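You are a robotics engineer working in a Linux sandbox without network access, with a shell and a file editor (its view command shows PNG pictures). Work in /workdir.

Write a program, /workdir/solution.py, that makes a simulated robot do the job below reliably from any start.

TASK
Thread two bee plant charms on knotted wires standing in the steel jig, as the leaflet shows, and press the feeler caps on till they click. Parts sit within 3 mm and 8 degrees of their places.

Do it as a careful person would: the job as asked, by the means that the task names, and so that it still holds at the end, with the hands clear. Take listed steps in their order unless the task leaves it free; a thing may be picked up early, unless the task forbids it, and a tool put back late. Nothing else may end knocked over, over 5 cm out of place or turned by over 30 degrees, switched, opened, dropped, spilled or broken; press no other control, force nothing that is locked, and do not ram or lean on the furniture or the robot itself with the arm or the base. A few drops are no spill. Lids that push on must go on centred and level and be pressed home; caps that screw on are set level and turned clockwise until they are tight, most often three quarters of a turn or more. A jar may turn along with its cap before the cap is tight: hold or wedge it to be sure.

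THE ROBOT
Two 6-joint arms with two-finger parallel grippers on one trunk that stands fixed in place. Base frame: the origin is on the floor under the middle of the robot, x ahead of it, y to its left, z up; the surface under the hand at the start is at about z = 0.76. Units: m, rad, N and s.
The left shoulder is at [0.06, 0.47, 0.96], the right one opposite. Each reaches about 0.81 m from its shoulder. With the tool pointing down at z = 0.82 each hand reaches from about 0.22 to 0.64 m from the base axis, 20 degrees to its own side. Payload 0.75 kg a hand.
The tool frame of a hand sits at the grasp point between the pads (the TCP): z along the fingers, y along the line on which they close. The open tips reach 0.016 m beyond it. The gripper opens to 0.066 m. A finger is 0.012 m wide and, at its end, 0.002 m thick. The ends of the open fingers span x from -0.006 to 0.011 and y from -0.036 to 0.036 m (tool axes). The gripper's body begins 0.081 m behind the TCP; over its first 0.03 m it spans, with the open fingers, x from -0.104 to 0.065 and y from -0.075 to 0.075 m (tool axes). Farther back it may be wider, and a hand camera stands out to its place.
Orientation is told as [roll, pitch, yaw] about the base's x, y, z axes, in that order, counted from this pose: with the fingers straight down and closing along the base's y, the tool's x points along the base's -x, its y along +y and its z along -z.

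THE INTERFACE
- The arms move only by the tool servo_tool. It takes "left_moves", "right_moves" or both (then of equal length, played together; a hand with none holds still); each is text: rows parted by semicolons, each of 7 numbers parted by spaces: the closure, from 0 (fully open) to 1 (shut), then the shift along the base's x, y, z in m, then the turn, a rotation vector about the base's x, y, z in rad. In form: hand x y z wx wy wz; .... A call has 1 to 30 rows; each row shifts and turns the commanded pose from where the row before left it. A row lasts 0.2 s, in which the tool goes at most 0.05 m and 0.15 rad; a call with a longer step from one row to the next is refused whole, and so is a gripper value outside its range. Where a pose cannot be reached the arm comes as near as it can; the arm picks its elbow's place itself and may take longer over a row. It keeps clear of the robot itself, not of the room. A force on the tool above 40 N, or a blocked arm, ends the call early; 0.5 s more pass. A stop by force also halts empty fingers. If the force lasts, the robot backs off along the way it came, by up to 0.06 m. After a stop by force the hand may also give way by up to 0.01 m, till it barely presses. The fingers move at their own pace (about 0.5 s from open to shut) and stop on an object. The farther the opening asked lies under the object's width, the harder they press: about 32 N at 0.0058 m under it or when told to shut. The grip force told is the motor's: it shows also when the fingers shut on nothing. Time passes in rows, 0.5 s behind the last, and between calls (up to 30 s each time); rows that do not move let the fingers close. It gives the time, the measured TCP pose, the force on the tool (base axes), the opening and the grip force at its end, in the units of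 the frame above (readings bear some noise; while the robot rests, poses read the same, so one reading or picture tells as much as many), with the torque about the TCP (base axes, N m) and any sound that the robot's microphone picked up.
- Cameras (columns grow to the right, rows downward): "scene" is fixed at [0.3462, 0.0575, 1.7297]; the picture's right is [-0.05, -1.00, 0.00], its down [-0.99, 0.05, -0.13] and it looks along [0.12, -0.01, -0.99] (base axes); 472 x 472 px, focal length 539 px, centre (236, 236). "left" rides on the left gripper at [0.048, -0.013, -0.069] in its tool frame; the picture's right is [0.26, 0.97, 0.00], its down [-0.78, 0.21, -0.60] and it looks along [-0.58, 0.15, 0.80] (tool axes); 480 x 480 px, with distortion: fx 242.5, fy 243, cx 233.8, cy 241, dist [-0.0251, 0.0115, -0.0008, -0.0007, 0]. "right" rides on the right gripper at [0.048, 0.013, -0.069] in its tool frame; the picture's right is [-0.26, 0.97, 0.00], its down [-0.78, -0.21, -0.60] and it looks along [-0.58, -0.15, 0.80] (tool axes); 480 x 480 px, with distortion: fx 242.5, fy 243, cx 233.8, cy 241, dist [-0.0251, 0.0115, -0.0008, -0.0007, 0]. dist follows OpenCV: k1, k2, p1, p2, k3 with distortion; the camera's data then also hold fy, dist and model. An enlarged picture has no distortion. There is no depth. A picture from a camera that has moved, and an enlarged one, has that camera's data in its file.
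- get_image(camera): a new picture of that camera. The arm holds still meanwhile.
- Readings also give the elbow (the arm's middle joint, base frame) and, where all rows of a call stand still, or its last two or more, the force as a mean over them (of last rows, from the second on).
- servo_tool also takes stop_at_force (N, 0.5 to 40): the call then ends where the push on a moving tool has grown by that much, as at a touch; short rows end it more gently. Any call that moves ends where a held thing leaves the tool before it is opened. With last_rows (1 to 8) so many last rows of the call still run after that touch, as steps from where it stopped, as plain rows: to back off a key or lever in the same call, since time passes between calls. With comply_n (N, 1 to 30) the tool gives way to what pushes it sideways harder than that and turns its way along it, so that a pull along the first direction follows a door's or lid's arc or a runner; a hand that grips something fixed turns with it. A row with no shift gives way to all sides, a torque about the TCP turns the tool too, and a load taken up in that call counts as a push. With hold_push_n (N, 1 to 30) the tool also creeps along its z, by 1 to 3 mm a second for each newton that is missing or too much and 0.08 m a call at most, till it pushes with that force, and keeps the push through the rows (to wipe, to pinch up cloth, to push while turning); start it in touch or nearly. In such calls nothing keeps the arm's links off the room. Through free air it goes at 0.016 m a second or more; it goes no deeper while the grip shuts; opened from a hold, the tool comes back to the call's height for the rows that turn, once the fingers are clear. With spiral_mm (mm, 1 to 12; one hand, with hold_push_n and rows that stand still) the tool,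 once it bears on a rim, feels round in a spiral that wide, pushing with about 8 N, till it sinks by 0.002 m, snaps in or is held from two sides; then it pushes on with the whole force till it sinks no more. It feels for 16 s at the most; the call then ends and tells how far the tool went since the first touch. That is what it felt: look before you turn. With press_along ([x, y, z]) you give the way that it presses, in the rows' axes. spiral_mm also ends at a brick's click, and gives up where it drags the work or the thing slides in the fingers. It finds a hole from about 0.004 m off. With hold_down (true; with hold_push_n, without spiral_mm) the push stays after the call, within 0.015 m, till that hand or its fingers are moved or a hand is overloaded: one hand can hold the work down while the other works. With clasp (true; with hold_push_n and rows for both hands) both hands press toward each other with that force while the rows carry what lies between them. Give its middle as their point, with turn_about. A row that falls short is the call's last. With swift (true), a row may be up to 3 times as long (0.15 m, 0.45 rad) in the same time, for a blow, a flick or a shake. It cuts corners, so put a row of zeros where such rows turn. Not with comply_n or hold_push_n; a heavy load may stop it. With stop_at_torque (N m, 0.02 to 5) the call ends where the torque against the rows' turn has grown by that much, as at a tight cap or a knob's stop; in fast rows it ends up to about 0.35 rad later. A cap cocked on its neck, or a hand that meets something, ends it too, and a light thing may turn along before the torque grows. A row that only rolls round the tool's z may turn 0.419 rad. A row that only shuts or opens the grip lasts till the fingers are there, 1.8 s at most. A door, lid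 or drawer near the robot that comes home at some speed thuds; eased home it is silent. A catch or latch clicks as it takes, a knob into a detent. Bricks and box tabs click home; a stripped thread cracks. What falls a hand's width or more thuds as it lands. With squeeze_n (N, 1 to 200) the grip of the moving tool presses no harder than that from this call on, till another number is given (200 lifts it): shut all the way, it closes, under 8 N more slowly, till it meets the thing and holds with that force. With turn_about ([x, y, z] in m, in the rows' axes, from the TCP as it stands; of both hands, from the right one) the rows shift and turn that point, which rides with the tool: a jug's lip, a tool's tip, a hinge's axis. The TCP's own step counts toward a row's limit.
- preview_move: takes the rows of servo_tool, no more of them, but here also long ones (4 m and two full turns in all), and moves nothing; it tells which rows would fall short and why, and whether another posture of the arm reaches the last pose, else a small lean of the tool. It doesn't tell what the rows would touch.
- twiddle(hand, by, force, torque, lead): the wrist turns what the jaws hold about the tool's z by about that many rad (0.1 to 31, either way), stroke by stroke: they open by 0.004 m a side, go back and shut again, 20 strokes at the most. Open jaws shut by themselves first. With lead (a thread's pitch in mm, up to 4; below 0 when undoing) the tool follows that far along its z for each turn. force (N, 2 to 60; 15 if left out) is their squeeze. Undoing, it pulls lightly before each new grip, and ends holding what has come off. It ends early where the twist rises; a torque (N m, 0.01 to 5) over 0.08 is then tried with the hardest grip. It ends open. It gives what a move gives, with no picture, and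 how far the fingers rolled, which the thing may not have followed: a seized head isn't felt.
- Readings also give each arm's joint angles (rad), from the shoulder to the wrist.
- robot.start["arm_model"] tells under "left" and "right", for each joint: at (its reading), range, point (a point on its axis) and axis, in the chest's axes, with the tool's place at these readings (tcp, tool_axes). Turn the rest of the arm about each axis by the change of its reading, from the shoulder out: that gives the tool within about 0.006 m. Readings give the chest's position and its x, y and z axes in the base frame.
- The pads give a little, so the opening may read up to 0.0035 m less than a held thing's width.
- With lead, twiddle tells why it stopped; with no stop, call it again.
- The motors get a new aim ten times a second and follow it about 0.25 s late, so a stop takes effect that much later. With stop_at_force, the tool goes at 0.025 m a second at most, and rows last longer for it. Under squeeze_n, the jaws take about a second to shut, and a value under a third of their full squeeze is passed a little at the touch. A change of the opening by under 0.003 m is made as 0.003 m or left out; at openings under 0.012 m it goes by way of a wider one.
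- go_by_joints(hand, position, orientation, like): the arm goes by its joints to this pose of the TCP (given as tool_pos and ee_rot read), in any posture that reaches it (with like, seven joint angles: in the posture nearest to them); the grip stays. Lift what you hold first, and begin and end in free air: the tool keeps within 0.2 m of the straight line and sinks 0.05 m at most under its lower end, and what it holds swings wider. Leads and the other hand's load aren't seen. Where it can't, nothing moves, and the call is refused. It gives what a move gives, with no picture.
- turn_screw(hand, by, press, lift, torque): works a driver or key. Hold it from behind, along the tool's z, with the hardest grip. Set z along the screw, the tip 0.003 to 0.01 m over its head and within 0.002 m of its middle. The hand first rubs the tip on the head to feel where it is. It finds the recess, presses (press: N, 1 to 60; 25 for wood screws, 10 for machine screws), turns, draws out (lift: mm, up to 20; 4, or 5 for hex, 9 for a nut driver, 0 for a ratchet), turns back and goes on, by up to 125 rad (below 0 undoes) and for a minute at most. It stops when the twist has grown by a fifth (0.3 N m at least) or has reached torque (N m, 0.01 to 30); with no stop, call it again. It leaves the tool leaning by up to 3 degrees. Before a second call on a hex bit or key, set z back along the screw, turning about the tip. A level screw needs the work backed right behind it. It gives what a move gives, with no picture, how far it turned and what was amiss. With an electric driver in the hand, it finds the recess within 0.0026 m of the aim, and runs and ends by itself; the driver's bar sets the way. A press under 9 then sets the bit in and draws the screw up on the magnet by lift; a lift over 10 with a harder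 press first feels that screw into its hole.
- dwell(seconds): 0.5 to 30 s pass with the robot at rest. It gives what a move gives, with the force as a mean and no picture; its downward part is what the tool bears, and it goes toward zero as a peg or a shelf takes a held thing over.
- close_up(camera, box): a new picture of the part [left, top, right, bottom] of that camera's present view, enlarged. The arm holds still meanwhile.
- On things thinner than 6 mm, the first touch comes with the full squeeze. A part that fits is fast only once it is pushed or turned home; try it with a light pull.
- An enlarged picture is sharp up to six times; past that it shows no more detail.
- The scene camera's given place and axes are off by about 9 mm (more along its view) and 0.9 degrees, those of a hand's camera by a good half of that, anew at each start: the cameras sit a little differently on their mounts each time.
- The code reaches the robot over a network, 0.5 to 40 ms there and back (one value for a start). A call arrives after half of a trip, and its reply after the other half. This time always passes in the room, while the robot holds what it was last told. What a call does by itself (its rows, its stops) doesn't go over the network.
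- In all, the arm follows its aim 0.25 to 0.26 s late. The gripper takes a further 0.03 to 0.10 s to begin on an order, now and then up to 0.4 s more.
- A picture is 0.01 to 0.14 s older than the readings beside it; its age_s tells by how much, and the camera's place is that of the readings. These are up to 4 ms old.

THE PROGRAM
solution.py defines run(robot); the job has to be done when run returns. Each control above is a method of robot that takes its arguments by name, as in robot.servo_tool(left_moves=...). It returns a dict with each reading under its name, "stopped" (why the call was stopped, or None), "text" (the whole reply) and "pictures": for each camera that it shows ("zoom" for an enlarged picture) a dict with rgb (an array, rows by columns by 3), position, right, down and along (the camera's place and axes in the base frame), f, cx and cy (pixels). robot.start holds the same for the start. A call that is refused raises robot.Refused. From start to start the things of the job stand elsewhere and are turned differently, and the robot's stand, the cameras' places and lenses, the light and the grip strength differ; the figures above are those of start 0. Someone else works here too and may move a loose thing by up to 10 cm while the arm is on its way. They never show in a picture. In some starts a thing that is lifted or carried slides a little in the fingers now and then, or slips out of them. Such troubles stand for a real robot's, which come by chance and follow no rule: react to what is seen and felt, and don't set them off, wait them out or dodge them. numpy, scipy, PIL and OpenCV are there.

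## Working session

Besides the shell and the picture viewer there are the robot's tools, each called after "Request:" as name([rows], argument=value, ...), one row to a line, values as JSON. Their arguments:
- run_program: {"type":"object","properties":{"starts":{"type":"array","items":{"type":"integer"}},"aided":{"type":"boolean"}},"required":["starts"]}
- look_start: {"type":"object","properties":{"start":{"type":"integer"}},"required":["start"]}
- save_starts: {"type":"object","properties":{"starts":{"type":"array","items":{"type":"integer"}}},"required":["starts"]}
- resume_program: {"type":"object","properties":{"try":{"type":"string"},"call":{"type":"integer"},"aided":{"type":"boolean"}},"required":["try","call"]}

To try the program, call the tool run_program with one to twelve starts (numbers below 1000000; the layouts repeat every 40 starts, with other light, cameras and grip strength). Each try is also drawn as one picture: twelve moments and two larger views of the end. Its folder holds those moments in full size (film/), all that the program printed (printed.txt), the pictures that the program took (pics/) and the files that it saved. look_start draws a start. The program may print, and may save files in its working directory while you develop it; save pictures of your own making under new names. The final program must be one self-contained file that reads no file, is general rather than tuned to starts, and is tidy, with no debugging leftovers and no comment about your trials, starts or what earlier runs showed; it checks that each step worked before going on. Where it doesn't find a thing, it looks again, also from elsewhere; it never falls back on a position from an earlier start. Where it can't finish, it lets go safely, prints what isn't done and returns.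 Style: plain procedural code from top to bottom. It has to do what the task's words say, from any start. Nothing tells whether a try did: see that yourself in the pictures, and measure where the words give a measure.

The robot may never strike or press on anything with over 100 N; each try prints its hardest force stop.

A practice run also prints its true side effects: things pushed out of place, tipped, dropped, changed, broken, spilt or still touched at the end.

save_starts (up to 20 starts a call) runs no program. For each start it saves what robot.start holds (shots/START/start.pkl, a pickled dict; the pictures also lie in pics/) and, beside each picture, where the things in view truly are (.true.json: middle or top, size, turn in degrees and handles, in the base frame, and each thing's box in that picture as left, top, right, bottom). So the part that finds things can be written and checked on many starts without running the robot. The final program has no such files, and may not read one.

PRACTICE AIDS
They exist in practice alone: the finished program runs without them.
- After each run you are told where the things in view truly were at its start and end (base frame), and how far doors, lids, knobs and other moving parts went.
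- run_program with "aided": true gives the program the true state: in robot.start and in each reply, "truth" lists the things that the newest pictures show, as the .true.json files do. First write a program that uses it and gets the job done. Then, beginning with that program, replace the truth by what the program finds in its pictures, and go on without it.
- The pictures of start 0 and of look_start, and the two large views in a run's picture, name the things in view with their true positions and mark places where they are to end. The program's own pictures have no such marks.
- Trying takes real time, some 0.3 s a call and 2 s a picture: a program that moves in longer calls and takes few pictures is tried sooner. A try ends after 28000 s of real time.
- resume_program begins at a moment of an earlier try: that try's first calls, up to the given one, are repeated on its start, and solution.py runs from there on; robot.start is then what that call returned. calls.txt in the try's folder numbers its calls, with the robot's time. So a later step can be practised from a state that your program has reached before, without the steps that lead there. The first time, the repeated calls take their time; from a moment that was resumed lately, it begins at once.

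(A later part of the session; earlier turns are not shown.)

```bash
cd /workdir; cat src/50_handle.py src/55_thread.py
```

```text
# ---------------------------------------------------------------- taking parts, laying them down and pushing them

def move_off(hand, way, careful):
    """Shifts the tool along a way, the first part of it in small steps."""
    start = tool_pose(hand)
    if pushed(hand, 4):
        relax(hand)
    glide(hand, PAD, carry(start, PAD) + careful * unit(way), 4, 2, way)
    straight(hand, shift(way) @ start)


def withdraw(hand):
    """Takes the fingers away from what lies between them, along the freest line."""
    tool, steps = tool_pose(hand), np.array([2.0, 4, 7, 10, 14, 19, 25, 32, 42])
    ways = unit(np.vstack([UP, RNG.normal(0, 0.5, (200, 3)) + unit(UP - tool[:3, 2])]))
    joints = joints_for(hand, shift(ways[:, None] * steps[:, None]) @ tool)
    room, usable = np.full(joints.shape[:2], -3.0), ~np.isnan(joints[..., 0])
    if usable.any():
        room[usable] = clearance(hand, joints[usable], ARM[hand]["opening"], obstacles(hand, anywhere=0))
    best = (np.exp(-room / 2).sum(1) - 0.2 * ways[:, 2]).argmin()
    log("  withdraw", ways[best], room[best])  #DEV
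    move_off(hand, steps[-1] * ways[best], 14)


def let_go(hand, rest):
    """Opens the fingers and withdraws them from a part that then comes to a resting pose."""
    arm, thing = ARM[hand], ARM[hand]["held"]
    if pushed(hand, 3):
        relax(hand)
    arm["held"] = None
    set_fingers(hand, arm["opening"] + (12 if 14 < arm["opening"] < 30 else 9))
    if thing:
        thing.update(pose=rest, doubt=0)
    withdraw(hand)


def still_there(hand, thing, reach):
    """Corrects the pose of a thing by the camera of the hand that reaches for it. False if it has moved."""
    fit = refit(thing, [look(hand, middle_of(thing), span_of(thing))], [0.02], reach, 0.03)
    if believed(fit, 8):
        sight = unit(middle_of(thing) - camera_pose(hand)[:3, 3])
        thing["pose"] = shift(sight * ((middle_of(thing) - middle_of(dict(thing, pose=fit["pose"]))) @ sight)) @ fit["pose"]
    return borne_out(fit, 0.48)


def reach_for(hand, thing, grip):
    """Brings the open fingers around a thing. False if it has moved or they don't get there."""
    def tool(height):
        return shift(height * away) @ thing["pose"] @ inverse(grip)

    away = unit((thing["pose"] @ inverse(grip))[:3, 2] * [-1, -1, -0.5]) if thing["kind"] == "wire" else UP
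    if not travel(hand, joints_for(hand, tool(lifts_of(thing)[-1]))) or not still_there(hand, thing, 2.5):
        return False
    straight(hand, tool(lifts_of(thing)[-1] - 15))
    for allowed in (1.4, 1.8, 2.4):
        glide(hand, PAD, carry(tool(9), PAD), 4, 2, -away)
        if not still_there(hand, thing, 1.5):
            return False
        glide(hand, PAD, carry(tool(0), PAD), 3, 0.8, -away)
        miss = carry(inverse(tool_pose(hand)) @ tool(0), PAD) - PAD
        log("  at grip", miss, STATE["reply"][hand + "_force"])  #DEV
        if length(miss) < allowed:
            return True
        if pushed(hand, 4):
            relax(hand)
        glide(hand, PAD, carry(tool(15), PAD), 4, 2, away)
    return False


def grasp(hand, thing, picks, number):
    """Shuts the fingers on a thing with one of the grips that were weighed for it. False if they don't hold it."""
    kind, arm = thing["kind"], ARM[hand]
    grip, opening = picks[hand][1][number], picks[hand][2][number]
    log("grasp", kind, hand, show(thing["pose"]), "width", GRIPS[kind]["width"][number], "open", opening, "cost", picks[hand][0][number].round(1), "tool z", (thing["pose"] @ inverse(grip))[:3, 2], "x", (thing["pose"] @ inverse(grip))[:3, 0])  #DEV
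    park(OTHER[hand])
    set_fingers(hand, opening)
    if reach_for(hand, thing, grip):
        set_fingers(hand, 0, dict(wings=12, cap=200).get(kind, 15))
        log("  shut", arm["opening"], STATE["reply"][hand + "_finger_force"])  #DEV
        if -4 < arm["opening"] - GRIPS[kind]["width"][number] < 2.5:
            held = inverse(tool_pose(hand)) @ thing["pose"]
            held[1, 3] = grip[1, 3]
            thing.update(grip=held, width=arm["opening"], free=GRIPS[kind]["free"][number])
            arm["held"] = thing
            return True
        set_fingers(hand, opening)
    if length(carry(tool_pose(hand), PAD) - middle_of(thing)) < 60:
        withdraw(hand)
    thing.update(doubt=6, failed=thing.get("failed", []) + [thing["pose"] @ inverse(grip)])
    return False


def take(hand, thing, picks, number):
    """Picks a loose part up. False if it isn't in the hand afterwards."""
    place = thing["pose"]
    if not grasp(hand, thing, picks, number):
        return False
    move_off(hand, lifts_of(thing)[-1] * UP, 28 if thing["kind"] == "wire" else 12)
    if not ARM[hand]["held"]:
        STATE["things"].append(dict(thing, pose=place, doubt=6, failed=thing.get("failed", []) + [tool_pose(hand)]))
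    return ARM[hand]["held"] is thing


def regard_as(hand, pose):
    """Takes the held part to be at a world pose."""
    ARM[hand]["held"].update(pose=pose, grip=inverse(tool_pose(hand)) @ pose)


def hold_out(hand, thing):
    """Holds a part out between the arms: a wire upright, a bead with its mouth toward the other hand."""
    wanted = -UP if thing["kind"] == "wire" else unit([-0.3, -SIDE[hand], 0.3])
    tools = frame(Rotation.from_quat(RNG.normal(size=(3000, 4))).as_matrix(), [-70, ARM[hand]["base"][1, 3], 200]) @ shift(-PAD)
    joints = joints_for(hand, tools)
    cost = 0.3 * effort(hand, joints) + 4 * (tools @ thing["grip"])[:, :3, 2] @ wanted + SIDE[hand] * tools[:, 1, 2]
    return any(travel(hand, joints[choice]) for choice in np.argsort(cost)[:16:4])


def watching_span(thing):
    """How wide a picture has to be to show a held part and the fingers."""
    return max(span_of(thing) + 14, thing["width"] + 45, 56)


def study(hand, thing):
    """Finds exactly how a part sits in the fingers, with the cameras of both hands. False if that stays in doubt."""
    kind, views = thing["kind"], []
    if not (park(OTHER[hand]) and hold_out(hand, thing) and ARM[hand]["held"]):
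        return False
    elevations, facing = ((-20, 35), np.zeros(3)) if kind == "wire" else ((-30, 75), -2 * thing["pose"][:3, 2])
    for _ in range(2):
        eyes = [camera_pose(hand)[:3, 3]] + eyes_of(views)
        views += [aligned(view, hand) for view in look_from_elsewhere(OTHER[hand], thing, eyes, elevations, facing, watching_span(thing))]
    views.append(look(hand, middle_of(thing), span_of(thing)))
    if not ARM[hand]["held"]:
        return False
    pivot, fits = tool_pose(hand) @ shift(PAD), []
    for pitch in np.radians([0, 25, -25, 50, -50, 75, -75, 100, -100]):
        pose = pivot @ spin(1, pitch) @ inverse(pivot) @ thing["pose"]
        for flip in (0, np.pi)[:1 + (kind == "head")]:
            fits.append(refit(thing, views, [0.25] * (len(views) - 1) + [0.02], 3, 0.25, pose @ spin(0, flip)))
        fit = best_fit(fits)
        if believed(fit, 40) and borne_out(fit, 0.5):
            break
    log("  studied", show(fit["pose"]), twist_between(thing["grip"], inverse(tool_pose(hand)) @ fit["pose"]) * [57, 57, 57, 1, 1, 1], fit["scores"], round(fit["evidence"]), fit["pieces"].round())  #DEV
    if believed(fit, 40):
        regard_as(hand, fit["pose"])
    return believed(fit, 40) and len(views) > 1


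def lay_down(hand, hole):
    """Lays the held part on a free spot, turned so that it is easily taken again and threaded at a hole."""
    thing = ARM[hand]["held"]
    plan = plan_relays(thing, hole)
    rests, _, costs = lay_costs(hand, thing, plan["spots"], plan["poses"], present_grip(thing))
    costs = costs + np.minimum(plan["from_rest"][:, rests], 20)
    park(OTHER[hand])
    for choice in np.argsort(costs, None)[:12:3]:
        spot, number = np.unravel_index(choice, costs.shape)
        rest = shift(plan["spots"][spot]) @ plan["poses"][rests[number]]
        log("lay down", show(rest), costs[spot, number].round(1))  #DEV
        if np.isfinite(costs[spot, number]) and travel(hand, joints_for(hand, shift(35 * UP) @ rest @ inverse(thing["grip"]))):
            straight(hand, shift(14 * UP) @ rest @ inverse(thing["grip"]))
            glide(hand, thing["grip"][:3, 3], rest[:3, 3] - 0.8 * UP, 3, 0.7, -UP)
            log("  laid", show(thing["pose"]), STATE["reply"][hand + "_force"])  #DEV
            let_go(hand, rest)
            thing.update(doubt=6, failed=[])
            break
    return not ARM[hand]["held"]


def pushed_poses(thing, tools, ways, stroke):
    """Where strokes of the shut fingers along level ways would leave a part."""
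    balls, fingers = SHAPES[thing["kind"]]["balls"], np.array(finger_balls(0))[:42]
    poses, rows = np.tile(thing["pose"], (len(tools), 1, 1)), np.arange(len(tools))
    gyration = np.mean(length(balls[:, :3]) ** 2) + 20
    for step in np.arange(1, stroke + 1):
        centres = carry(poses, balls[:, :3])
        apart = centres[:, :, None] - carry(shift(step * ways) @ tools, fingers[:, :3])[:, None]
        depth = (balls[:, 3:] + fingers[:, 3] - length(apart)).reshape(len(tools), -1)
        touched, finger = np.divmod(depth.argmax(1), len(fingers))
        normal = unit(unit(apart[rows, touched, finger] * [1, 1, 0]) + 0.3 * ways)
        lever = np.cross(centres[rows, touched] - poses[:, :3, 3], normal)[:, 2]
        slide = np.maximum(depth.max(1), 0) / (1 + lever ** 2 / gyration)
        poses = frame(spin(2, slide * lever / gyration)[:, :3, :3] @ poses[:, :3, :3], poses[:, :3, 3] + slide[:, None] * normal)
    return poses


def plan_pushes(hand, thing, others, stroke, count=12000):
    """Random strokes of the shut fingers that would bring a part into the open: cost, tool at the start, way, and its new pose."""
    balls, draw = load_balls(thing["kind"], thing["pose"]), lambda low, high: RNG.uniform(low, high, count)
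    floor = MAT_TOP * (np.abs(thing["pose"][:2, 3]) < BOARD).all()
    ways, aims = spin(2, draw(-np.pi, np.pi))[:, :3, 0], balls[RNG.integers(len(balls), size=count)]
    starts = aims[:, :3] - ways * (aims[:, 3] + draw(2, 9))[:, None] + RNG.normal(0, 3, (count, 3))
    starts[:, 2] = floor + draw(1.5, 5)
    tools = pointing(starts, draw(-130, 70) * SIDE[hand], draw(0, 50), draw(-180, 180)) @ shift([-PAD[0], 0, -TIP])
    costs, things = np.zeros(count), surroundings(others)
    for run, lifts, around in ((0, lifts_of(thing), np.vstack([things, thing_boxes(thing)])), (stroke / 2, (0,), things), (stroke, (0, 12, 35), things)):
        usable = np.isfinite(costs)
        costs[usable] += reach_cost(hand, shift(run * ways[usable]) @ tools[usable], np.zeros(usable.sum()), around, lifts) / 2
    best = np.argsort(costs)[:min(400, np.isfinite(costs).sum())]
    if len(best) == 0:
        return []
    poses = pushed_poses(thing, tools[best], ways[best], stroke)
    walls = np.delete(things, [0, 1][:1 + (floor > 0)], 0)
    before = gaps(balls[:, :3], balls[:, 3], walls, 18)
    room = gaps(carry(poses, SHAPES[thing["kind"]]["balls"][:, :3]), balls[:, 3], walls, 18)
    moved = length(carry(inverse(thing["pose"]) @ poses, SHAPES[thing["kind"]]["balls"][:, :3]) - SHAPES[thing["kind"]]["balls"][:, :3]).mean(1)
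    usable = (room.min(1) > min(before.min(), 0) - 1.5) & (moved > 3)
    costs = costs[best] - 0.4 * (room.mean(1) - before.mean()) - 0.05 * moved
    return [(costs[k], hand, tools[best[k]], ways[best[k]] * stroke, poses[k]) for k in np.argsort(costs) if usable[k]]


def least_pick_cost(thing, others):
    return min(pick_cost(hand, thing, others)[0].min() for hand in HANDS)


def choose_push(thing):
    """The stroke after which a part is most easily taken; None if there is none."""
    others, unlike = all_but(thing), []
    for push in sorted((push for hand in HANDS for stroke in (12, 24) for push in plan_pushes(hand, thing, others, stroke)), key=lambda push: push[0]):
        if len(unlike) < 6 and all(np.abs((push[4] - other[4])[:3] * [20, 20, 20, 1]).max() > 6 for other in unlike):
            unlike.append(push)
    return min(unlike, key=lambda push: push[0] + min(least_pick_cost(dict(thing, pose=push[4]), others), 6), default=None)


def push_free(thing):
    """Pushes a part that no grip reaches a little way into the open. False if that can't be done either."""
    push = choose_push(thing)
    if push is None:
        return False
    _, hand, tool, way, pose = push
    log("push", thing["kind"], hand, show(thing["pose"]), "->", show(pose), "from", carry(tool, PAD), "way", way, "tool z", tool[:3, 2], "y", tool[:3, 1], round(push[0], 1))  #DEV
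    park(OTHER[hand])
    set_fingers(hand, 0, 15)
    grip, tip = inverse(tool) @ thing["pose"], np.array([PAD[0], 0, TIP])
    if reach_for(hand, thing, grip):
        glide(hand, tip, carry(thing["pose"] @ inverse(grip), tip) + way, 3, 1.5, way)
        log("  pushed to", carry(tool_pose(hand), tip), STATE["reply"][hand + "_force"])  #DEV
        thing["pose"] = pose
    withdraw(hand)
    thing["doubt"] = 10
    return True


# ---------------------------------------------------------------- threading and pressing

def mouth_of(kind):
    """The point of a part that goes first: the wire's lower end, or the mouth of a bead's hole."""
    return (-WIRE if kind == "wire" else PROFILES[kind][0][0]) * UP


def entrance(hole):
    """Where the next part goes in: the top of the wire, or else the hole of the jig."""
    return stack(hole)[0]["pose"][:3, 3] if stack(hole) else carry(STATE["jig"], [0, HOLES[hole], JIG_TOP])


def over(thing, hole, turn, height):
    """The tool pose that holds a part upright with its mouth at a height over the entrance."""
    pose = frame(seat(thing["kind"], hole, turn)[:3, :3], entrance(hole) + height * UP - mouth_of(thing["kind"]))
    return pose @ inverse(thing["grip"])


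def watch(hand, thing, hole, turn):
    """Brings the free hand's camera to where it sees the entrance from across the holding hand's line of sight."""
    at, lowest = entrance(hole), SEATS[thing["kind"]] + DROPS[thing["kind"]] + mouth_of(thing["kind"])[2] - entrance(hole)[2]
    postures = [joints_for(hand, over(thing, hole, turn, height)) for height in np.linspace(lowest, 20, 4)[:3]]
    ARM[hand]["sweep"] = [joints for joints in postures if not np.isnan(joints[0])]
    own, into_jig = unit((camera_pose(hand)[:3, 3] - at)[:2]), thing["kind"] == "wire"
    marks = at + np.outer([1, 4, 10, 20, 30, 45] if into_jig else [-6, -3, 0, 3, 17, 22], UP)
    placed = place_camera(OTHER[hand], marks, 45, (120, 330), (10, 55) if into_jig else (-10, 50),
                          lambda sides: 3 * (unit(sides[:, :2]) @ own) ** 2 + 2 * sides[:, 2] ** 2 + 0.5 * sides[:, 1] ** 4, [thing])
    ARM[hand]["sweep"] = []
    return placed


def locate_entrance(hole, views, reach):
    """Finds the jig, or the wire at a hole, in views that are taken as exact. False if one of them doesn't show it."""
    slacks, standing = [0.1] * len(views), stack(hole)
    if not standing:
        fit = fit_jig(views, slacks, reach)
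        if believed(fit):
            STATE["jig"] = fit["pose"]
        return believed(fit)
    if standing[-1]["kind"] in ("wings", "head"):
        fit = refit(standing[-1], views, slacks, reach, 0.05)
        if believed(fit, 20):
            lean_through(hole, fit["pose"][:3, 3])
            reach = 1.3
    fit = fit_wire(standing[0], views, slacks, reach)
    seen = fit["score"] > 0.5 and borne_out(fit, 0.42) and fit["shown"].sum() > 8
    if seen:
        lean_through(hole, fit["pose"][:3, 3])
    return seen


def measure(hand, thing, hole, reach):
    """Looks with both hands whether the held part has slid, and where the entrance is. False if that isn't seen."""
    if not ARM[hand]["held"]:
        return False
    kind, span = thing["kind"], watching_span(thing) + 25 * (thing["kind"] == "wire")
    at = (entrance(hole) + middle_of(thing)) / 2 - 3 * UP
    views = [look(hand, at, span), aligned(look(OTHER[hand], at, span), hand)]
    kept = refine(kind, thing["pose"], views, [0.05, 0.3], (1e-3,) * 3 + (0.02,) * 3, [thing], (0.8, 0.5, 0.35, 0.35))
    fit = refit(thing, views, [0.02, 0.3], 2.5, 0.15)
    log("  kept", kept["scores"], round(kept["evidence"]), kept["offsets"][1])  #DEV
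    if believed(fit, 20) and fit["evidence"] > 1.15 * kept["evidence"] + 3:
        log("  SLID")  #DEV
        regard_as(hand, fit["pose"])
    else:
        fit = kept
    if fit["scores"][1] > SURE:
        views[1] = dict(views[1], centre=views[1]["centre"] + fit["offsets"][1] * scale_at(views[1], at))
    return locate_entrance(hole, views, reach) and fit["score"] > 0.5


def enter(hand, thing, hole, turn):
    """Brings the held part's mouth down through the entrance, anew each time that it comes to bear on something."""
    mouth = mouth_of(thing["kind"])
    if not measure(hand, thing, hole, 3.5) and not measure(hand, thing, hole, 7):
        return False
    for attempt in range(4):
        straight(hand, over(thing, hole, turn, 14))
        glide(hand, carry(thing["grip"], mouth), entrance(hole) + 6 * UP, 3, 1.5, -UP)
        measure(hand, thing, hole, 1.5 + 2 * (attempt > 0))
        aside = spin(2, RNG.uniform(0, 7))[:3, 0] * 0.5 * (attempt > 1)
        glide(hand, carry(thing["grip"], mouth), entrance(hole) + aside - 5 * UP, 2.5, 1.2, -UP)
        measure(hand, thing, hole, 2.6)
        if not ARM[hand]["held"]:
            return False
        place = carry(thing["pose"], mouth) - entrance(hole)
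        log("  in", place, STATE["reply"][hand + "_force"])  #DEV
        if place[2] < -2.8 and length(place[:2]) < 2.2:
            return True
        move_off(hand, (14 - place[2]) * UP, 6 - place[2])
    return False


def clicked():
    return "snap" in STATE["heard"] or "click" in STATE["heard"]


def press(hand, tip, lowest):
    """Presses a tool point straight down, ever harder, until there is a click or it has come down to a height."""
    arm, start = ARM[hand], carry(tool_pose(hand), tip)
    for _ in range(16):
        place, per_joint = tip_slopes(hand, tip)
        log("   press", place, STATE["reply"][hand + "_force"], STATE["heard"])  #DEV
        if clicked() or place[2] < lowest or STATE["reply"][hand + "_force"][2] > 28:
            break
        back = arm["base"][:3, :3].T @ (start - place) * [0.6, 0.6, 0]
        aim = arm["aim"] + per_joint @ (-2.2 * UP) / STIFFNESS + np.linalg.solve(jacobian(hand, arm["aim"]), np.r_[0, 0, 0, back])
        if not send_aims(hand, np.linspace(arm["aim"], aim, 3)[1:]):
            break
    relax(hand)


def set_home(hand, thing, hole, turn, drop):
    """Takes a held part that is on its wire down to a height over its seat, or presses it on if it is a cap, and lets go."""
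    rest, mouth = seat(thing["kind"], hole, turn), mouth_of(thing["kind"])
    if thing["kind"] == "cap" and hole not in STATE["capped"]:
        press(hand, thing["grip"][:3, 3], SEATS["cap"] - 1.5)
        if clicked():
            STATE["capped"].append(hole)
    way = carry(rest, mouth) + drop * UP - carry(thing["pose"], mouth)
    way[2] *= thing["kind"] != "cap"
    if length(way) > 1.2 and ARM[hand]["held"]:
        glide(hand, carry(thing["grip"], mouth), carry(thing["pose"], mouth) + way, 5, 1.0)
    log("  home", show(thing["pose"]), STATE["reply"][hand + "_force"])  #DEV
    let_go(hand, rest)


def thread(hand, thing, hole, turn):
    """Threads the held part at a hole, or stands a wire in it. False if the part stays in the hand or isn't there afterwards."""
    STATE["heard"] = ""
    log("thread", thing["kind"], hand, hole, round(np.degrees(turn)), "tool z", over(thing, hole, turn, 20)[:3, 2], "x", over(thing, hole, turn, 20)[:3, 0])  #DEV
    if not (park(OTHER[hand]) and travel(hand, joints_for(hand, over(thing, hole, turn, 20))) and ARM[hand]["held"]):
        return False
    if not (watch(hand, thing, hole, turn) and enter(hand, thing, hole, turn)):
        return False
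    set_home(hand, thing, hole, turn, DROPS[thing["kind"]])
    forget(thing)
    return seen_in_place(thing["kind"], hole)


def wrong_turn(thing):
    """How far a threaded part is turned about the wire from the nearest turn that the leaflet shows."""
    period = 2 * np.pi if thing["kind"] == "head" else np.pi
    return 0 if thing["kind"] in ROUND else (yaw_of(inverse(STATE["jig"]) @ thing["pose"]) + period / 2) % period - period / 2


def fault_of(thing, turn=5.0, distance=2.2):
    """What is wrong with a threaded part, given how many degrees and mm it may be off; None if nothing is."""
    off = carry(inverse(seat(thing["kind"], thing["hole"])), thing["pose"][:3, 3])
    if thing["kind"] == "cap" and thing["hole"] not in STATE["capped"]:
        return "has not clicked"
    if abs(np.degrees(wrong_turn(thing))) > turn:
        return "is turned by %.0f degrees" % np.degrees(wrong_turn(thing))
    if abs(off[2]) > distance or (thing["kind"] == "cap" and length(off) > distance):
        return "is %.1f mm from its place" % length(off)
    return None


def reseat(thing):
    """Takes hold of a threaded part again, sets it right and looks at it."""
    picks = {hand: pick_cost(hand, thing, all_but(thing)) for hand in HANDS}
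    cost, hand, number = best_pick(picks, dict.fromkeys(HANDS, np.where(GRIPS[thing["kind"]]["free"], 0, np.inf)))
    STATE["heard"] = ""
    log("reseat", thing["kind"], fault_of(thing), cost)  #DEV
    if np.isfinite(cost) and grasp(hand, thing, picks, number):
        fit = refit(thing, [look(hand, middle_of(thing), span_of(thing))], [0.02], 1, 0.05)
        if believed(fit, 20):
            regard_as(hand, fit["pose"])
        turn = yaw_of(inverse(STATE["jig"]) @ thing["pose"]) - wrong_turn(thing)
        straight(hand, nudged(thing["pose"], np.r_[-np.clip(wrong_turn(thing), -0.6, 0.6) * UP, 0, 0, 0]) @ inverse(thing["grip"]), 3)
        set_home(hand, thing, thing["hole"], turn, 0.3)
    forget(thing)
    STATE["things"].append(thing)
    thing["doubt"] = 2
    if not inspect(thing) and thing is stack(thing["hole"])[-1]:
        forget(thing)
```

```bash
cd /workdir; cat src/60_run.py src/dev_hooks.py src/dev_run.py
```

```text
# ---------------------------------------------------------------- the job

NAMES = dict(wire="wire", tail="tail bead", body="body bead", collar="collar bead", wings="pair of wings", head="head bead", cap="feeler cap")
AWKWARD = 3.5  # the cost from which a grip is too narrow or strained to count on


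def prepare():
    """Calibrates both arms on the board and finds the parts. False if the board isn't seen well enough."""
    views = []
    for hand in HANDS:
        park(OTHER[hand])
        seen = calibrate_arm(hand) or calibrate_arm(hand)
        if not seen:
            return False
        views += seen
    for side in (1, -1):
        for kind, place in (("wire", [*BLOCKS[0], 133.3]), ("tail", [-50, 105, 20.3]), ("collar", [-50, 155, 19.5])):
            STATE["things"].append(dict(kind=kind, pose=shift(np.multiply(place, [1, side, 1])), doubt=2))
    survey(views)
    for kind in missing():
        find_parts(kind)
    return True


def cost_when_due(thing):
    """The cost of taking a loose part at its step, when the wires stand in the jig with the earlier parts on them."""
    earlier = ORDER[:ORDER.index(thing["kind"])]
    stacks = [dict(kind=kind, pose=seat(kind, hole)) for kind in earlier for hole in (0, 1)]
    return least_pick_cost(thing, stacks + [other for other in all_but(thing) if other["kind"] not in earlier])


def fetch_hemmed_in():
    """Moves those loose parts into the open that would be out of reach once both wires stand in the jig."""
    for kind in ("body", "wings", "head", "cap"):
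        for attempt in range(6):
            for thing in find_parts(kind):
                if thing.get("judged") is not thing["pose"]:
                    thing.update(judged=thing["pose"], hemmed=cost_when_due(thing) > AWKWARD, stuck=False)
            hemmed = [thing for thing in parts(kind) if thing["hemmed"] and not thing["stuck"]]
            if not hemmed:
                break
            thing = hemmed[0]
            picks = {hand: pick_cost(hand, thing, all_but(thing)) for hand in HANDS}
            cost, hand, number = best_pick(picks, dict.fromkeys(HANDS, 0))
            log("HEMMED", kind, show(thing["pose"]), cost)  #DEV
            if cost > AWKWARD + attempt and push_free(thing):
                continue
            if not np.isfinite(cost):
                thing["stuck"] = True
            elif take(hand, thing, picks, number):
                study(hand, thing)
                if ARM[hand]["held"] and not lay_down(hand, int(hand == "right")):
                    return False
    for thing in STATE["things"]:
        thing["stuck"] = False
    return True


def hindrance(wire, hole):
    """How hard the parts that are still hemmed in would be to take with this wire standing at this hole."""
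    after = all_but(wire) + [dict(kind="wire", pose=seat("wire", hole))]
    return sum(min(least_pick_cost(thing, [other for other in after if other is not thing]), 10)
               for thing in STATE["things"] if thing.get("hemmed"))


def choose_next(kind, plans):
    """Which loose part of a kind goes to which hole next: cost, hand, grip's number, part, hole, and all grips' costs."""
    options = []
    for thing in parts(kind):
        picks = {hand: pick_cost(hand, thing, all_but(thing)) for hand in HANDS}
        for hole in open_holes(kind):
            if hole not in plans:
                plans[hole] = plan_relays(thing, hole)["from_grip"]
            options.append((*best_pick(picks, plans[hole]), thing, hole, picks))

    def total(option):
        rest = [other[0] for other in options if other[3] is not option[3] and other[4] != option[4]]
        extra = hindrance(option[3], option[4]) if kind == "wire" and rest else 0
        return 1.05 * min(option[0], 40) + min(rest + [20]) + extra

    log("options", [(round(option[0], 1), option[1], option[3]["pose"][:2, 3].round(), option[4]) for option in options])  #DEV
    return min(options, key=total)


def add_part(kind):
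    """Gets one more part of a kind to its place. False if it can't."""
    done, plans = len(parts(kind, True)), {}
    for attempt in range(12):
        if not find_parts(kind) or len(parts(kind, True)) > done:
            break
        cost, hand, number, thing, hole, picks = choose_next(kind, plans)
        narrow = not np.isfinite(cost) or picks[hand][0][number] > AWKWARD + attempt
        if narrow and kind != "wire" and push_free(thing):
            continue
        if not np.isfinite(cost):
            thing["doubt"] = 2
        elif take(hand, thing, picks, number):
            for _ in range(6 if kind == "wire" else 2):
                if not ARM[hand]["held"] or not study(hand, thing):
                    continue
                (cost,), (turn,) = thread_cost(hand, thing, hole, present_grip(thing))
                log("direct", cost)  #DEV
                if cost > 4 + attempt + 9 * (kind == "wire") or thread(hand, thing, hole, turn):
                    break
            if ARM[hand]["held"] and (kind == "wire" or not lay_down(hand, hole)):
                break
        if len(parts(kind, True)) > done:
            break
    return len(parts(kind, True)) > done


def set_right(kind):
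    """Corrects the threaded parts of a kind where they don't sit as they should. True if any had to be touched."""
    touched = False
    for _ in range(3):
        for thing in parts(kind, True):
            if fault_of(thing):
                reseat(thing)
                touched = True
    return touched


def assemble():
    """The leaflet's steps in their order, each for both charms. Ends early at a step that can't be done."""
    for kind in ORDER:
        for _ in range(4):
            if len(parts(kind, True)) < 2:
                log("=====", kind, len(parts(kind, True)), round(time.process_time()))  #DEV
                if (kind == "wire" and not fetch_hemmed_in()) or not add_part(kind):
                    return
                set_right(kind)
        if len(parts(kind, True)) < 2:
            return
    for _ in range(3):
        touched = False
        for kind in ("cap", "wings", "head"):
            for thing in parts(kind, True):
                thing["doubt"] = 1
                inspect(thing)
            touched |= set_right(kind)
        if not touched:
            break


def stand_back():
    """Sets down what a hand still holds and takes both hands clear."""
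    for hand in HANDS:
        if ARM[hand]["held"]:
            lay_down(hand, 0)
    for hand in HANDS * 2:
        park(hand)


def report():
    faults = ["%d of 2 are in place: %s" % (len(parts(kind, True)), NAMES[kind]) for kind in ORDER if len(parts(kind, True)) < 2]
    faults += ["a %s %s" % (NAMES[thing["kind"]], fault_of(thing, 8, 3)) for thing in stack(0) + stack(1) if fault_of(thing, 8, 3)]
    print("Not done: " + "; ".join(faults) if faults else "Both charms are threaded and their caps have clicked on.")


def run(robot):
    wake(robot)
    try:
        if prepare():
            assemble()
        else:
            print("The board was not seen well enough to start.")
    except robot.Refused as refusal:
        print("The robot refused a call:", refusal)
    stand_back()
    report()
import pickle, time
np.set_printoptions(precision=2, suppress=True, linewidth=200, legacy="1.25")
TRACE, VIEWS, LOGF = [], [], []
def log(*a):
    LOGF.append("%6.1f v%d " % (STATE["reply"]["clock"] if "reply" in STATE else 0, len(VIEWS)) + " ".join(str(x) for x in a))
    open("log.txt", "w").write("\n".join(LOGF) + "\n")
def keep(view, **more):
    v = dict(view, rgb=cv2.imencode(".png", np.uint8(view["rgb"]))[1], clock=STATE["reply"]["clock"], **more)
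    v["cal"] = {h: {k: ARM[h][k] for k in ("base", "offsets", "mount")} for h in HANDS}
    view["n"] = v["n"] = len(VIEWS)
    VIEWS.append(v)
def dump(**more):
    pickle.dump(dict(views=VIEWS, trace=TRACE, arm=ARM, state={k: v for k, v in STATE.items() if k not in ("robot", "reply")}, **more), open("dump.pkl", "wb"))

def note(hand, reply):
    import re
    if reply["stopped"]: log("STOPPED", hand, reply["stopped"])
    new = set(reply) - STATE.setdefault("keys", set(reply)); STATE["keys"] |= new
    if new: log("KEYS", {k: reply[k] for k in new})
    m = re.findall(r"[^.\n]*(?:click|thud|sound|hear|short)[^.\n]*", reply["text"])
    if m: log("TEXT", m)
def show(pose):
    return "%s yaw %.1f tilt %.1f" % (pose[:3, 3], np.degrees(np.arctan2(pose[1, 0], pose[0, 0])), np.degrees(np.arccos(np.clip(pose[2, 2], -1, 1))))
def mark(views, kind, fit):
    for v, o in zip(views, fit["offsets"]):
        if "n" in v: VIEWS[v["n"]].setdefault("marks", []).append((kind, fit["pose"], o + (v["centre"] - VIEWS[v["n"]]["centre"]) / scale_at(v, fit["pose"][:3, 3]), fit["score"]))
def realign(view, pose):
    VIEWS[view["n"]]["pose"] = pose
def keep_map(grid, votes):
    STATE["maps"] = STATE.get("maps", 0) + 1
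    cv2.imwrite("map%d.png" % STATE["maps"], np.uint8(np.clip(votes[..., [2, 0, 1]] * 300, 0, 255)))
main = run
def run(robot):
    try:
        main(robot)
        for hole in (0, 1):
            for t in stack(hole): log("END", t["kind"], show(t["pose"]))
        log("cpu", time.process_time())
    except Exception:
        import traceback; log(traceback.format_exc()); raise
    finally:
        for t in STATE["things"]: t.pop("views", None)
        dump()
```

```bash
cd /workdir; grep -v glide runs/026_start10/log.txt | cut -c1-230 | sed -n 25,125p; cat dev/dv.py
```

```text
 262.2 v34 inspect wings [-106.91  157.      5.63] yaw -33.2 tilt 90.1 0.79 [0.76 0.82] 182 [31.  9. -1.  8.  1. 37. 36. 30. 33.]
 262.2 v34 ===== wire 0 49
 288.1 v36   wire [ 51.54  97.47 133.8 ] yaw 0.0 tilt 1.6 [0.73 0.8 ] 102
 288.1 v36 inspect wire [ 51.54  97.47 133.8 ] yaw 0.0 tilt 1.6 0.77 [0.73 0.8 ] 102 [90. 12.]
 302.5 v38   wire [ 54.56 -96.78 133.22] yaw 0.0 tilt 1.2 [0.82 0.78] 121
 302.5 v38 inspect wire [ 54.56 -96.78 133.22] yaw 0.0 tilt 1.2 0.8 [0.82 0.78] 121 [109.  11.]
 302.5 v38 options [(0.1, 'left', array([52., 97.]), 0), (0.4, 'left', array([52., 97.]), 1), (0.1, 'right', array([ 55., -97.]), 0), (0.1, 'right', array([ 55., -97.]), 1)]
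 302.5 v38 grasp wire left [ 51.54  97.47 133.8 ] yaw 0.0 tilt 1.6 width 5 open 14 cost 0.0 tool z [ 0.63 -0.01 -0.78] x [-0.78 -0.01 -0.63]
 309.2 v38 KEYS {'right_mean force': [3.15, 1.7, 1.02], 'left_mean force': [0.93, -0.45, -0.38]}
 312.5 v39   refit wire [ 53.95  96.99 132.74] yaw 0.0 tilt 1.5 [ 0.29  0.03  0.01  2.41 -0.48 -1.06] [0.77] 57
 320.6 v40   refit wire [ 52.47  97.14 133.41] yaw 0.0 tilt 1.4 [ 0.14  0.    0.    0.87  0.36 -0.38] [0.8] 59
 324.4 v40   at grip [0.16 0.6  0.48] [-4.9, 4.1, -0.1]
 325.9 v40   shut 4.3 16.9
 346.3 v41   aligned [ 0.08 -0.03 -0.09] 0.82 20
 360.0 v42   aligned [-0.09  0.13 -0.39] 0.84 35
 360.0 v43   refit wire [-65.51  62.2  271.77] yaw -94.0 tilt 5.1 [-0.21  0.17  0.   -0.19 -0.66  0.05] [0.84 0.81 0.77] 129
 360.0 v43   studied [-65.51  62.2  271.77] yaw -94.0 tilt 5.1 [ 0.12 -0.22 -0.09 -0.53 -0.15  0.41] [0.84 0.81 0.77] 129 [129.   1.]
 360.0 v43 direct 0.05555555555555553
 360.0 v43 thread wire left 0 -84 tool z [ 0.06 -0.6  -0.8 ] x [-0.08  0.79 -0.6 ]
 386.8 v45   aligned [ 0.19 -0.06 -0.66] 0.71 45
 386.8 v45   refit wire [ 11.84  36.18 180.38] yaw -83.8 tilt 0.4 [ 0.32 -0.28  0.   -0.27 -0.52 -0.17] [0.68 0.84] 106
 386.8 v45   kept [0.68 0.85] 106 [-0.11  0.01]
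 386.8 v45   jig [9.71 0.41 1.65] yaw -0.0 tilt 0.0 [0.84 0.75] 244
 391.4 v47   aligned [-0.68  1.31  0.31] 0.68 52
 391.4 v47   refit wire [  9.81  31.96 164.56] yaw -83.9 tilt 1.0 [ 0.48 -0.36 -0.01 -0.09 -2.19 -0.76] [0.62 0.81] 122
 391.4 v47   kept [0.6  0.53] 68 [-0.16  0.16]
 391.4 v47   SLID
 391.4 v47   jig [9.74 0.26 1.38] yaw -0.1 tilt 0.0 [0.83 0.76] 242
 397.0 v49   aligned [ 0.12 -0.16 -0.95] 0.62 50
 397.0 v49   refit wire [  9.58  35.7  155.61] yaw -83.9 tilt 0.1 [-1.07 -0.12 -0.   -0.48  2.91 -0.72] [0.62 0.82] 118
 397.0 v49   kept [0.62 0.61] 87 [ 0.14 -0.05]
 397.0 v49   SLID
 397.0 v49   jig [9.74 0.41 1.73] yaw -0.1 tilt 0.0 [0.81 0.75] 228
 397.0 v49   in [-0.06  0.13 -5.12] [2.8, -2.4, 0.8]
 403.6 v49   home [ 10.    34.85 137.58] yaw -84.1 tilt 0.1 [-3.5, 2.8, 1.3]
 404.5 v49   withdraw [-0.11  0.78  0.62] [ 3.05  3.35  4.57  5.21  6.32  8.71 12.65 15.   15.  ]
 421.7 v51   wire [ 13.26  35.72 137.16] yaw -0.1 tilt 1.1 [0.72 0.47] 112
 421.7 v51 inspect wire [ 13.26  35.72 137.16] yaw -0.1 tilt 1.1 0.67 [0.72 0.47] 112 [109.   3.]
 443.6 v53   wire [ 13.94  37.01 137.05] yaw -0.1 tilt 2.2 [0.57 0.46] 70
 443.6 v53 inspect wire [ 13.94  37.01 137.05] yaw -0.1 tilt 2.2 0.51 [0.57 0.46] 70 [69.  1.]
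 452.3 v55   wire [  9.3   37.82 136.95] yaw -0.1 tilt 1.3 [0.46 0.71] 83
 452.3 v55 inspect wire [  9.3   37.82 136.95] yaw -0.1 tilt 1.3 0.56 [0.46 0.71] 83 [79.  4.]
 471.4 v57   wire [ 10.48  39.56 136.88] yaw -0.1 tilt 2.1 [0.72 0.8 ] 90
 471.4 v57 inspect wire [ 10.48  39.56 136.88] yaw -0.1 tilt 2.1 0.77 [0.72 0.8 ] 90 [82.  8.]
 471.4 v57 ===== wire 1 73
 471.4 v57 options [(0.1, 'right', array([ 55., -97.]), 1)]
 471.4 v57 grasp wire right [ 54.56 -96.78 133.22] yaw 0.0 tilt 1.2 width 5 open 14 cost 0.0 tool z [ 0.61  0.02 -0.79] x [-0.79  0.01 -0.61]
 475.6 v57 STOPPED right stopped in row 5 (right hand): the held thing left the tool; the commanded pose is now the measured one
 475.6 v57 KEYS {'stopped in row 5 (right hand)': 'the held thing left the tool; the commanded pose is now the measured one'}
 475.6 v57 fell short right [ 0.69  0.81  1.02  0.3   0.99 -1.83] [ 0.77  0.65  1.42 -0.52  0.76  0.45] clock: 475.6
left_tool_pos: [0.2981, 0.2744, 1.0339]
left_ee_rot: [-0.072, -0.007, -0.009]
left_force: [0.9, -0.9, 0.6]
left_torque: [0.03, 0.02, 0.04]
left_opening: 0.0132
left_finger_force: 0.0
left_joint angles: [0.653, -0.195, 0.0, 1.874, 0.054, 1.414, 0.635]
left_elbow: [0.06, 0.47, 1.2661]
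rig
 485.2 v58   refit wire [ 55.1  -97.59 132.34] yaw 0.0 tilt 1.1 [-0.17  0.03  0.    0.55 -0.81 -0.88] [0.8] 60
 489.6 v59   refit wire [ 55.58 -97.11 132.56] yaw 0.0 tilt 1.0 [-0.1   0.01  0.    1.33  0.39 -0.16] [0.82] 60
 493.8 v59   at grip [-0.01  0.46  0.27] [-2.7, -4.9, 0.8]
 495.6 v59   shut 4.3 16.7
 514.7 v60   aligned [-1.52 -1.3   2.94] 0.61 62
 523.1 v61   aligned [-0.48  0.34  1.52] 0.54 44
 523.1 v62   refit wire [-73.45  46.   271.98] yaw 51.8 tilt 3.4 [-0.02 -0.18 -0.01  0.07  0.17 -1.55] [0.8  0.59 0.8 ] 158
 523.1 v62   studied [-73.45  46.   271.98] yaw 51.8 tilt 3.4 [ 0.12 -0.1  -0.09  0.86  0.03  1.3 ] [0.8  0.59 0.8 ] 158 [158.   0.]
 523.1 v62 direct 0.05555555555555553
 523.1 v62 thread wire right 1 0 tool z [ 0.6  0.  -0.8] x [-0.8  0.  -0.6]
 545.2 v64   aligned [ 0.11 -0.01  0.92] 0.92 51
 545.2 v64   refit wire [  8.77 -35.71 183.72] yaw -0.2 tilt 1.7 [ 0.41 -1.51  0.01 -2.82 -0.66  0.5 ] [0.78 0.74] 94
 545.2 v64   kept [0.77 0.67] 86 [-0.07  0.04]
 545.2 v64   jig [ 5.95 -5.34  1.37] yaw -0.9 tilt 0.0 [0.3  0.81] 70
 545.2 v66   aligned [-0.03  0.01  0.94] 0.92 50
 545.2 v66   refit wire [  8.63 -36.73 184.94] yaw -0.2 tilt 1.9 [ 0.96 -1.52  0.02 -2.96 -1.69  1.73] [0.78 0.76] 95
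 545.2 v66   kept [0.77 0.67] 86 [-0.16  0.05]
 545.2 v66   jig [ 5.58 -5.53  1.25] yaw -0.7 tilt 0.0 [0.47 0.82] 101
 559.1 v68   aligned [ 0.24 -0.13  1.2 ] 0.82 53
 559.1 v68   refit wire [  0.39 -45.03 167.67] yaw -1.0 tilt 3.2 [ 1.05 -1.73  0.01 -3.13 -1.82  0.28] [0.71 0.77] 92
 559.1 v68   kept [0.73 0.7 ] 89 [-0.01  0.06]
 559.1 v68   jig [ 5.14 -7.18  0.7 ] yaw -0.6 tilt 0.0 [0.89 0.82] 93
 569.1 v70   aligned [ 0.04 -0.19  1.17] 0.68 46
 569.1 v70   refit wire [  1.4  -44.77 153.93] yaw -1.2 tilt 2.0 [ 0.55 -0.8   0.   -1.13 -0.67  0.4 ] [0.74 0.75] 90
 569.1 v70   kept [0.72 0.73] 86 [-0.09  0.04]
 569.1 v70   jig [ 5.34 -7.08  0.54] yaw -0.6 tilt 0.0 [0.83 0.74] 215
 569.1 v70   in [-0.97 -0.45 -5.98] [-2.2, -2.6, 0.8]
 575.7 v70   home [  3.87 -42.89 135.99] yaw -1.3 tilt 0.9 [-2.3, -3.5, 0.4]
 576.8 v70   withdraw [-0.83  0.04  0.55] [ 2.98  3.17  4.19  5.55  6.77 10.06 14.03 15.   15.  ]
 600.4 v72   wire [  2.53 -42.37 135.42] yaw -0.6 tilt 1.5 [0.82 0.76] 104
 600.4 v72 inspect wire [  2.53 -42.37 135.42] yaw -0.6 tilt 1.5 0.8 [0.82 0.76] 104 [94. 11.]
 600.4 v72 ===== tail 0 85
 614.7 v74 inspect tail [-50.01 105.28  19.73] yaw 2.0 tilt 0.5 0.76 [0.77 0.73] 85 [34.  0. 18. 18. 15.]
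 628.4 v76 inspect tail [ -50.05 -104.76   19.88] yaw 78.5 tilt 1.1 0.83 [0.86 0.77] 107 [43.  0. 24. 22. 18.]
 628.4 v76 options [(0.1, 'left', array([-50., 105.]), 0), (0.1, 'right', array([-50., 105.]), 1), (0.1, 'right', array([ -50., -105.]), 0), (0.1, 'right', array([ -50., -105.]), 1)]
 628.4 v76 grasp tail left [-50.01 105.28  19.73] yaw 2.0 tilt 0.5 width 12 open 21 cost 0.0 tool z [ 0.61  0.01 -0.79] x [-0.79 -0.03 -0.61]
 640.0 v77   refit tail [-49.72 105.47  19.86] yaw 2.0 tilt 0.4 [ 0.19  0.13 -0.    0.3   0.19  0.13] [0.73] 39
 645.0 v78   refit tail [-49.87 105.51  19.76] yaw 2.0 tilt 0.4 [ 0.12  0.16 -0.   -0.02  0.06 -0.2 ] [0.7] 33
 649.7 v78   at grip [-1.29  0.19 -0.69] [0.3, -1.2, 1.9]
 661.9 v79   refit tail [-49.86 105.38  19.92] yaw 2.0 tilt 0.6 [ 0.1   0.18 -0.    0.08 -0.12  0.12] [0.69] 32
 666.9 v79   at grip [-0.67  0.61 -0.02] [1.1, -1.6, 1.0]
 668.2 v79   shut 11.2 13.5
from lib import *
import glob
def load(run,start=None):
    f=sorted(glob.glob(f'/workdir/runs/{int(run):03d}_start{"*" if start is None else start}/dump.pkl'))[0]
    D=pickle.load(open(f,'rb')); ARM.update(D['arm']); STATE.update(D['state'])
    for v in D['views']: v['png']=v['rgb']; v['rgb']=None
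    return D
def V(D,n):
    v=dict(D['views'][n]); v['rgb']=np.float32(cv2.imdecode(v['png'],1)); return v
def img(v,gamma=1): return np.ascontiguousarray(np.uint8(255*(v['rgb'][...,::-1]/255)**gamma))
def dots(im,uv,col=(0,0,255),r=1):
    for u in np.reshape(uv,(-1,2)):
        if np.isfinite(u).all() and abs(u).max()<5000: cv2.circle(im,tuple(np.int32(u*16)),r*16 if r>=1 else int(r*16),col,-1,cv2.LINE_AA,4)
def sheet(ims,n=4,labels=None,flip=True,size=480,f='/workdir/dev/m.png'):
    W=np.zeros((size*((len(ims)+n-1)//n),size*min(n,len(ims)),3),'uint8')
    for k,i in enumerate(ims):
        i=cv2.resize(i,(size,size),interpolation=cv2.INTER_AREA); i=np.ascontiguousarray(i[::-1,::-1]) if flip else i
        if labels is not None: cv2.putText(i,str(labels[k]),(3,14),0,0.45,(0,0,0),3); cv2.putText(i,str(labels[k]),(3,14),0,0.45,(0,255,255),1)
        W[size*(k//n):size*(k//n+1),size*(k%n):size*(k%n+1)]=i
    cv2.imwrite(f,W)
def rect(v,origin,ex,ez,half,size=640,gamma=0.8,step=2):
    g=(np.arange(size)+0.5)/size*2*half-half
    P=origin+g[None,:,None]*ex-g[:,None,None]*ez
    im=sample(v['rgb'],project(v,P)); im=np.ascontiguousarray(np.uint8(255*(im[...,::-1].clip(0,255)/255)**gamma))
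    for a in range(-int(half)//step*step,int(half)+1,step):
        for b in range(-int(half)//step*step,int(half)+1,step):
            cv2.circle(im,(int((a+half)/2/half*size),int((b+half)/2/half*size)),2 if a==0 or b==0 else 1,(0,0,255) if a%10 or b%10 else (0,255,0),-1)
    return im
if __name__=='__main__':
    import sys
    D=load(sys.argv[1],sys.argv[2]); ns=eval(sys.argv[3]); g=float(sys.argv[4]) if len(sys.argv)>4 else 1; sz=int(sys.argv[5]) if len(sys.argv)>5 else 480
    ns=[n for n in ns if n<len(D['views'])]; STATE['things']=[]
    def marked(n):
        v=V(D,n); im=img(v,g)
        for h in HANDS: ARM[h].update(v['cal'][h])
        last={}
        for kind,T,o,sc in v.get('marks',[]): last.setdefault(kind,(T,o))
        for kind,(T,o) in last.items():
            px=outline(v,SHAPES[kind],T,screens(v),0.7)[1]; dots(im,px+o*scale_at(v,T[:3,3]),(0,0,255) if kind!='wire' else (0,255,0),1)
        return im
    sheet([marked(n) for n in ns],1920//sz,labels=list(ns),size=sz)
```

```bash
cd /workdir; grep -v glide runs/026_start10/log.txt | cut -c1-230 | sed -n 1,25p; ls runs/026_start10; cd dev; python dv.py 26 10 "range(43,67)" 0.85 320
```

```text
   2.9 v0 calibration pose left out left -130 90 250
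   5.2 v0 KEYS {"left joints allow a turn about the tool's z of": [4.363, -1.571]}
  39.4 v7 pad left [ 0.46 -0.53 -0.6 ] 0.64
  39.4 v7 calibrated left 7 [1.1 0.8 1.6 1.4 2.9 2.2 1.2] [  6.   2.   0. -56.  39.  37.] [-2.97 -6.55  0.53  1.61  0.98  3.17]
  82.9 v15 pad right [-0.28  0.19  0.15] 0.63
  82.9 v15 calibrated right 8 [1.1 0.9 0.5 0.7 0.9 2.1 1.9 1. ] [ -9.   4.   4.  84. -32. -32.] [  5.67 -13.91  -0.51  -0.9   -2.42   3.7 ]
  82.9 v15 candidate [70.  60.  16.1] [0.89 0.81 0.  ]
 109.6 v17 inspect body [68.46 60.23 22.32] yaw 7.2 tilt 1.0 0.77 [0.77 0.75] 136 [16. 14. 24. 19. 45.  0. 19.]
 109.6 v17 candidate [-100.   70.    6.] [0.86 0.43 0.16]
 122.1 v19 inspect cap [-102.55   71.41    6.73] yaw -75.7 tilt 87.0 0.85 [0.89 0.83] 81 [34.  0.  5.  8.  6.  3. 11. 14.]
 122.1 v19 candidate [ 76.  -18.   16.1] [0.77 0.62 0.  ]
 146.3 v21 inspect body [ 76.86 -17.17  21.49] yaw 0.9 tilt 0.2 0.76 [0.76 0.74] 131 [10.  4. 18. 31. 48.  0. 20.]
 146.3 v21 candidate [ 36. 244.   6.] [0.78 0.   0.49]
 165.8 v23 inspect head [ 35.04 243.38   7.12] yaw 70.0 tilt 0.6 0.78 [0.72 0.86] 86 [52.  0. 22.  8.  5.]
 178.6 v24   eyes [ 35.12 243.24   6.89] yaw 73.7 tilt 0.3 0.75 [78.  0. 30. 24.  3.]
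 184.1 v25   eyes [ 35.09 243.17   6.82] yaw 129.9 tilt 0.2 0.76 [98.  0. 43. 16. 31.]
 184.1 v25 candidate [-134. -186.    6.] [0.77 0.42 0.03]
 202.6 v27 inspect cap [-135.16 -185.38    6.44] yaw -101.4 tilt 105.0 0.87 [0.86 0.86] 157 [50. 20. 13. 12. 12.  4. 22. 23.]
 202.6 v27 candidate [  32.  -158.    16.1] [0.56 0.   0.37]
 222.1 v29 inspect head [  31.36 -157.2    16.29] yaw 139.6 tilt 0.9 0.8 [0.81 0.77] 101 [51.  0. 18. 12. 20.]
 229.1 v30   eyes [  31.27 -157.03   16.3 ] yaw 140.1 tilt 0.6 0.81 [73.  0. 29. 25. 31.]
 229.1 v30 candidate [-88.  -2.   6.] [0.53 0.   0.33]
 240.1 v32 inspect wings [-112.59   12.97    6.35] yaw -128.3 tilt 115.4 0.85 [0.85 0.84] 227 [35.  7.  6.  8.  6. 51. 48. 31. 35.]
 240.1 v32 candidate [-118.  154.    6.] [0.4  0.   0.25]
 262.2 v34 inspect wings [-106.91  157.      5.63] yaw -33.2 tilt 90.1 0.79 [0.76 0.82] 182 [31.  9. -1.  8.  1. 37. 36. 30. 33.]
calls.txt
dump.pkl
film
film.png
log.txt
map1.png
map2.png
map3.png
pics
printed.txt
solution.py
```

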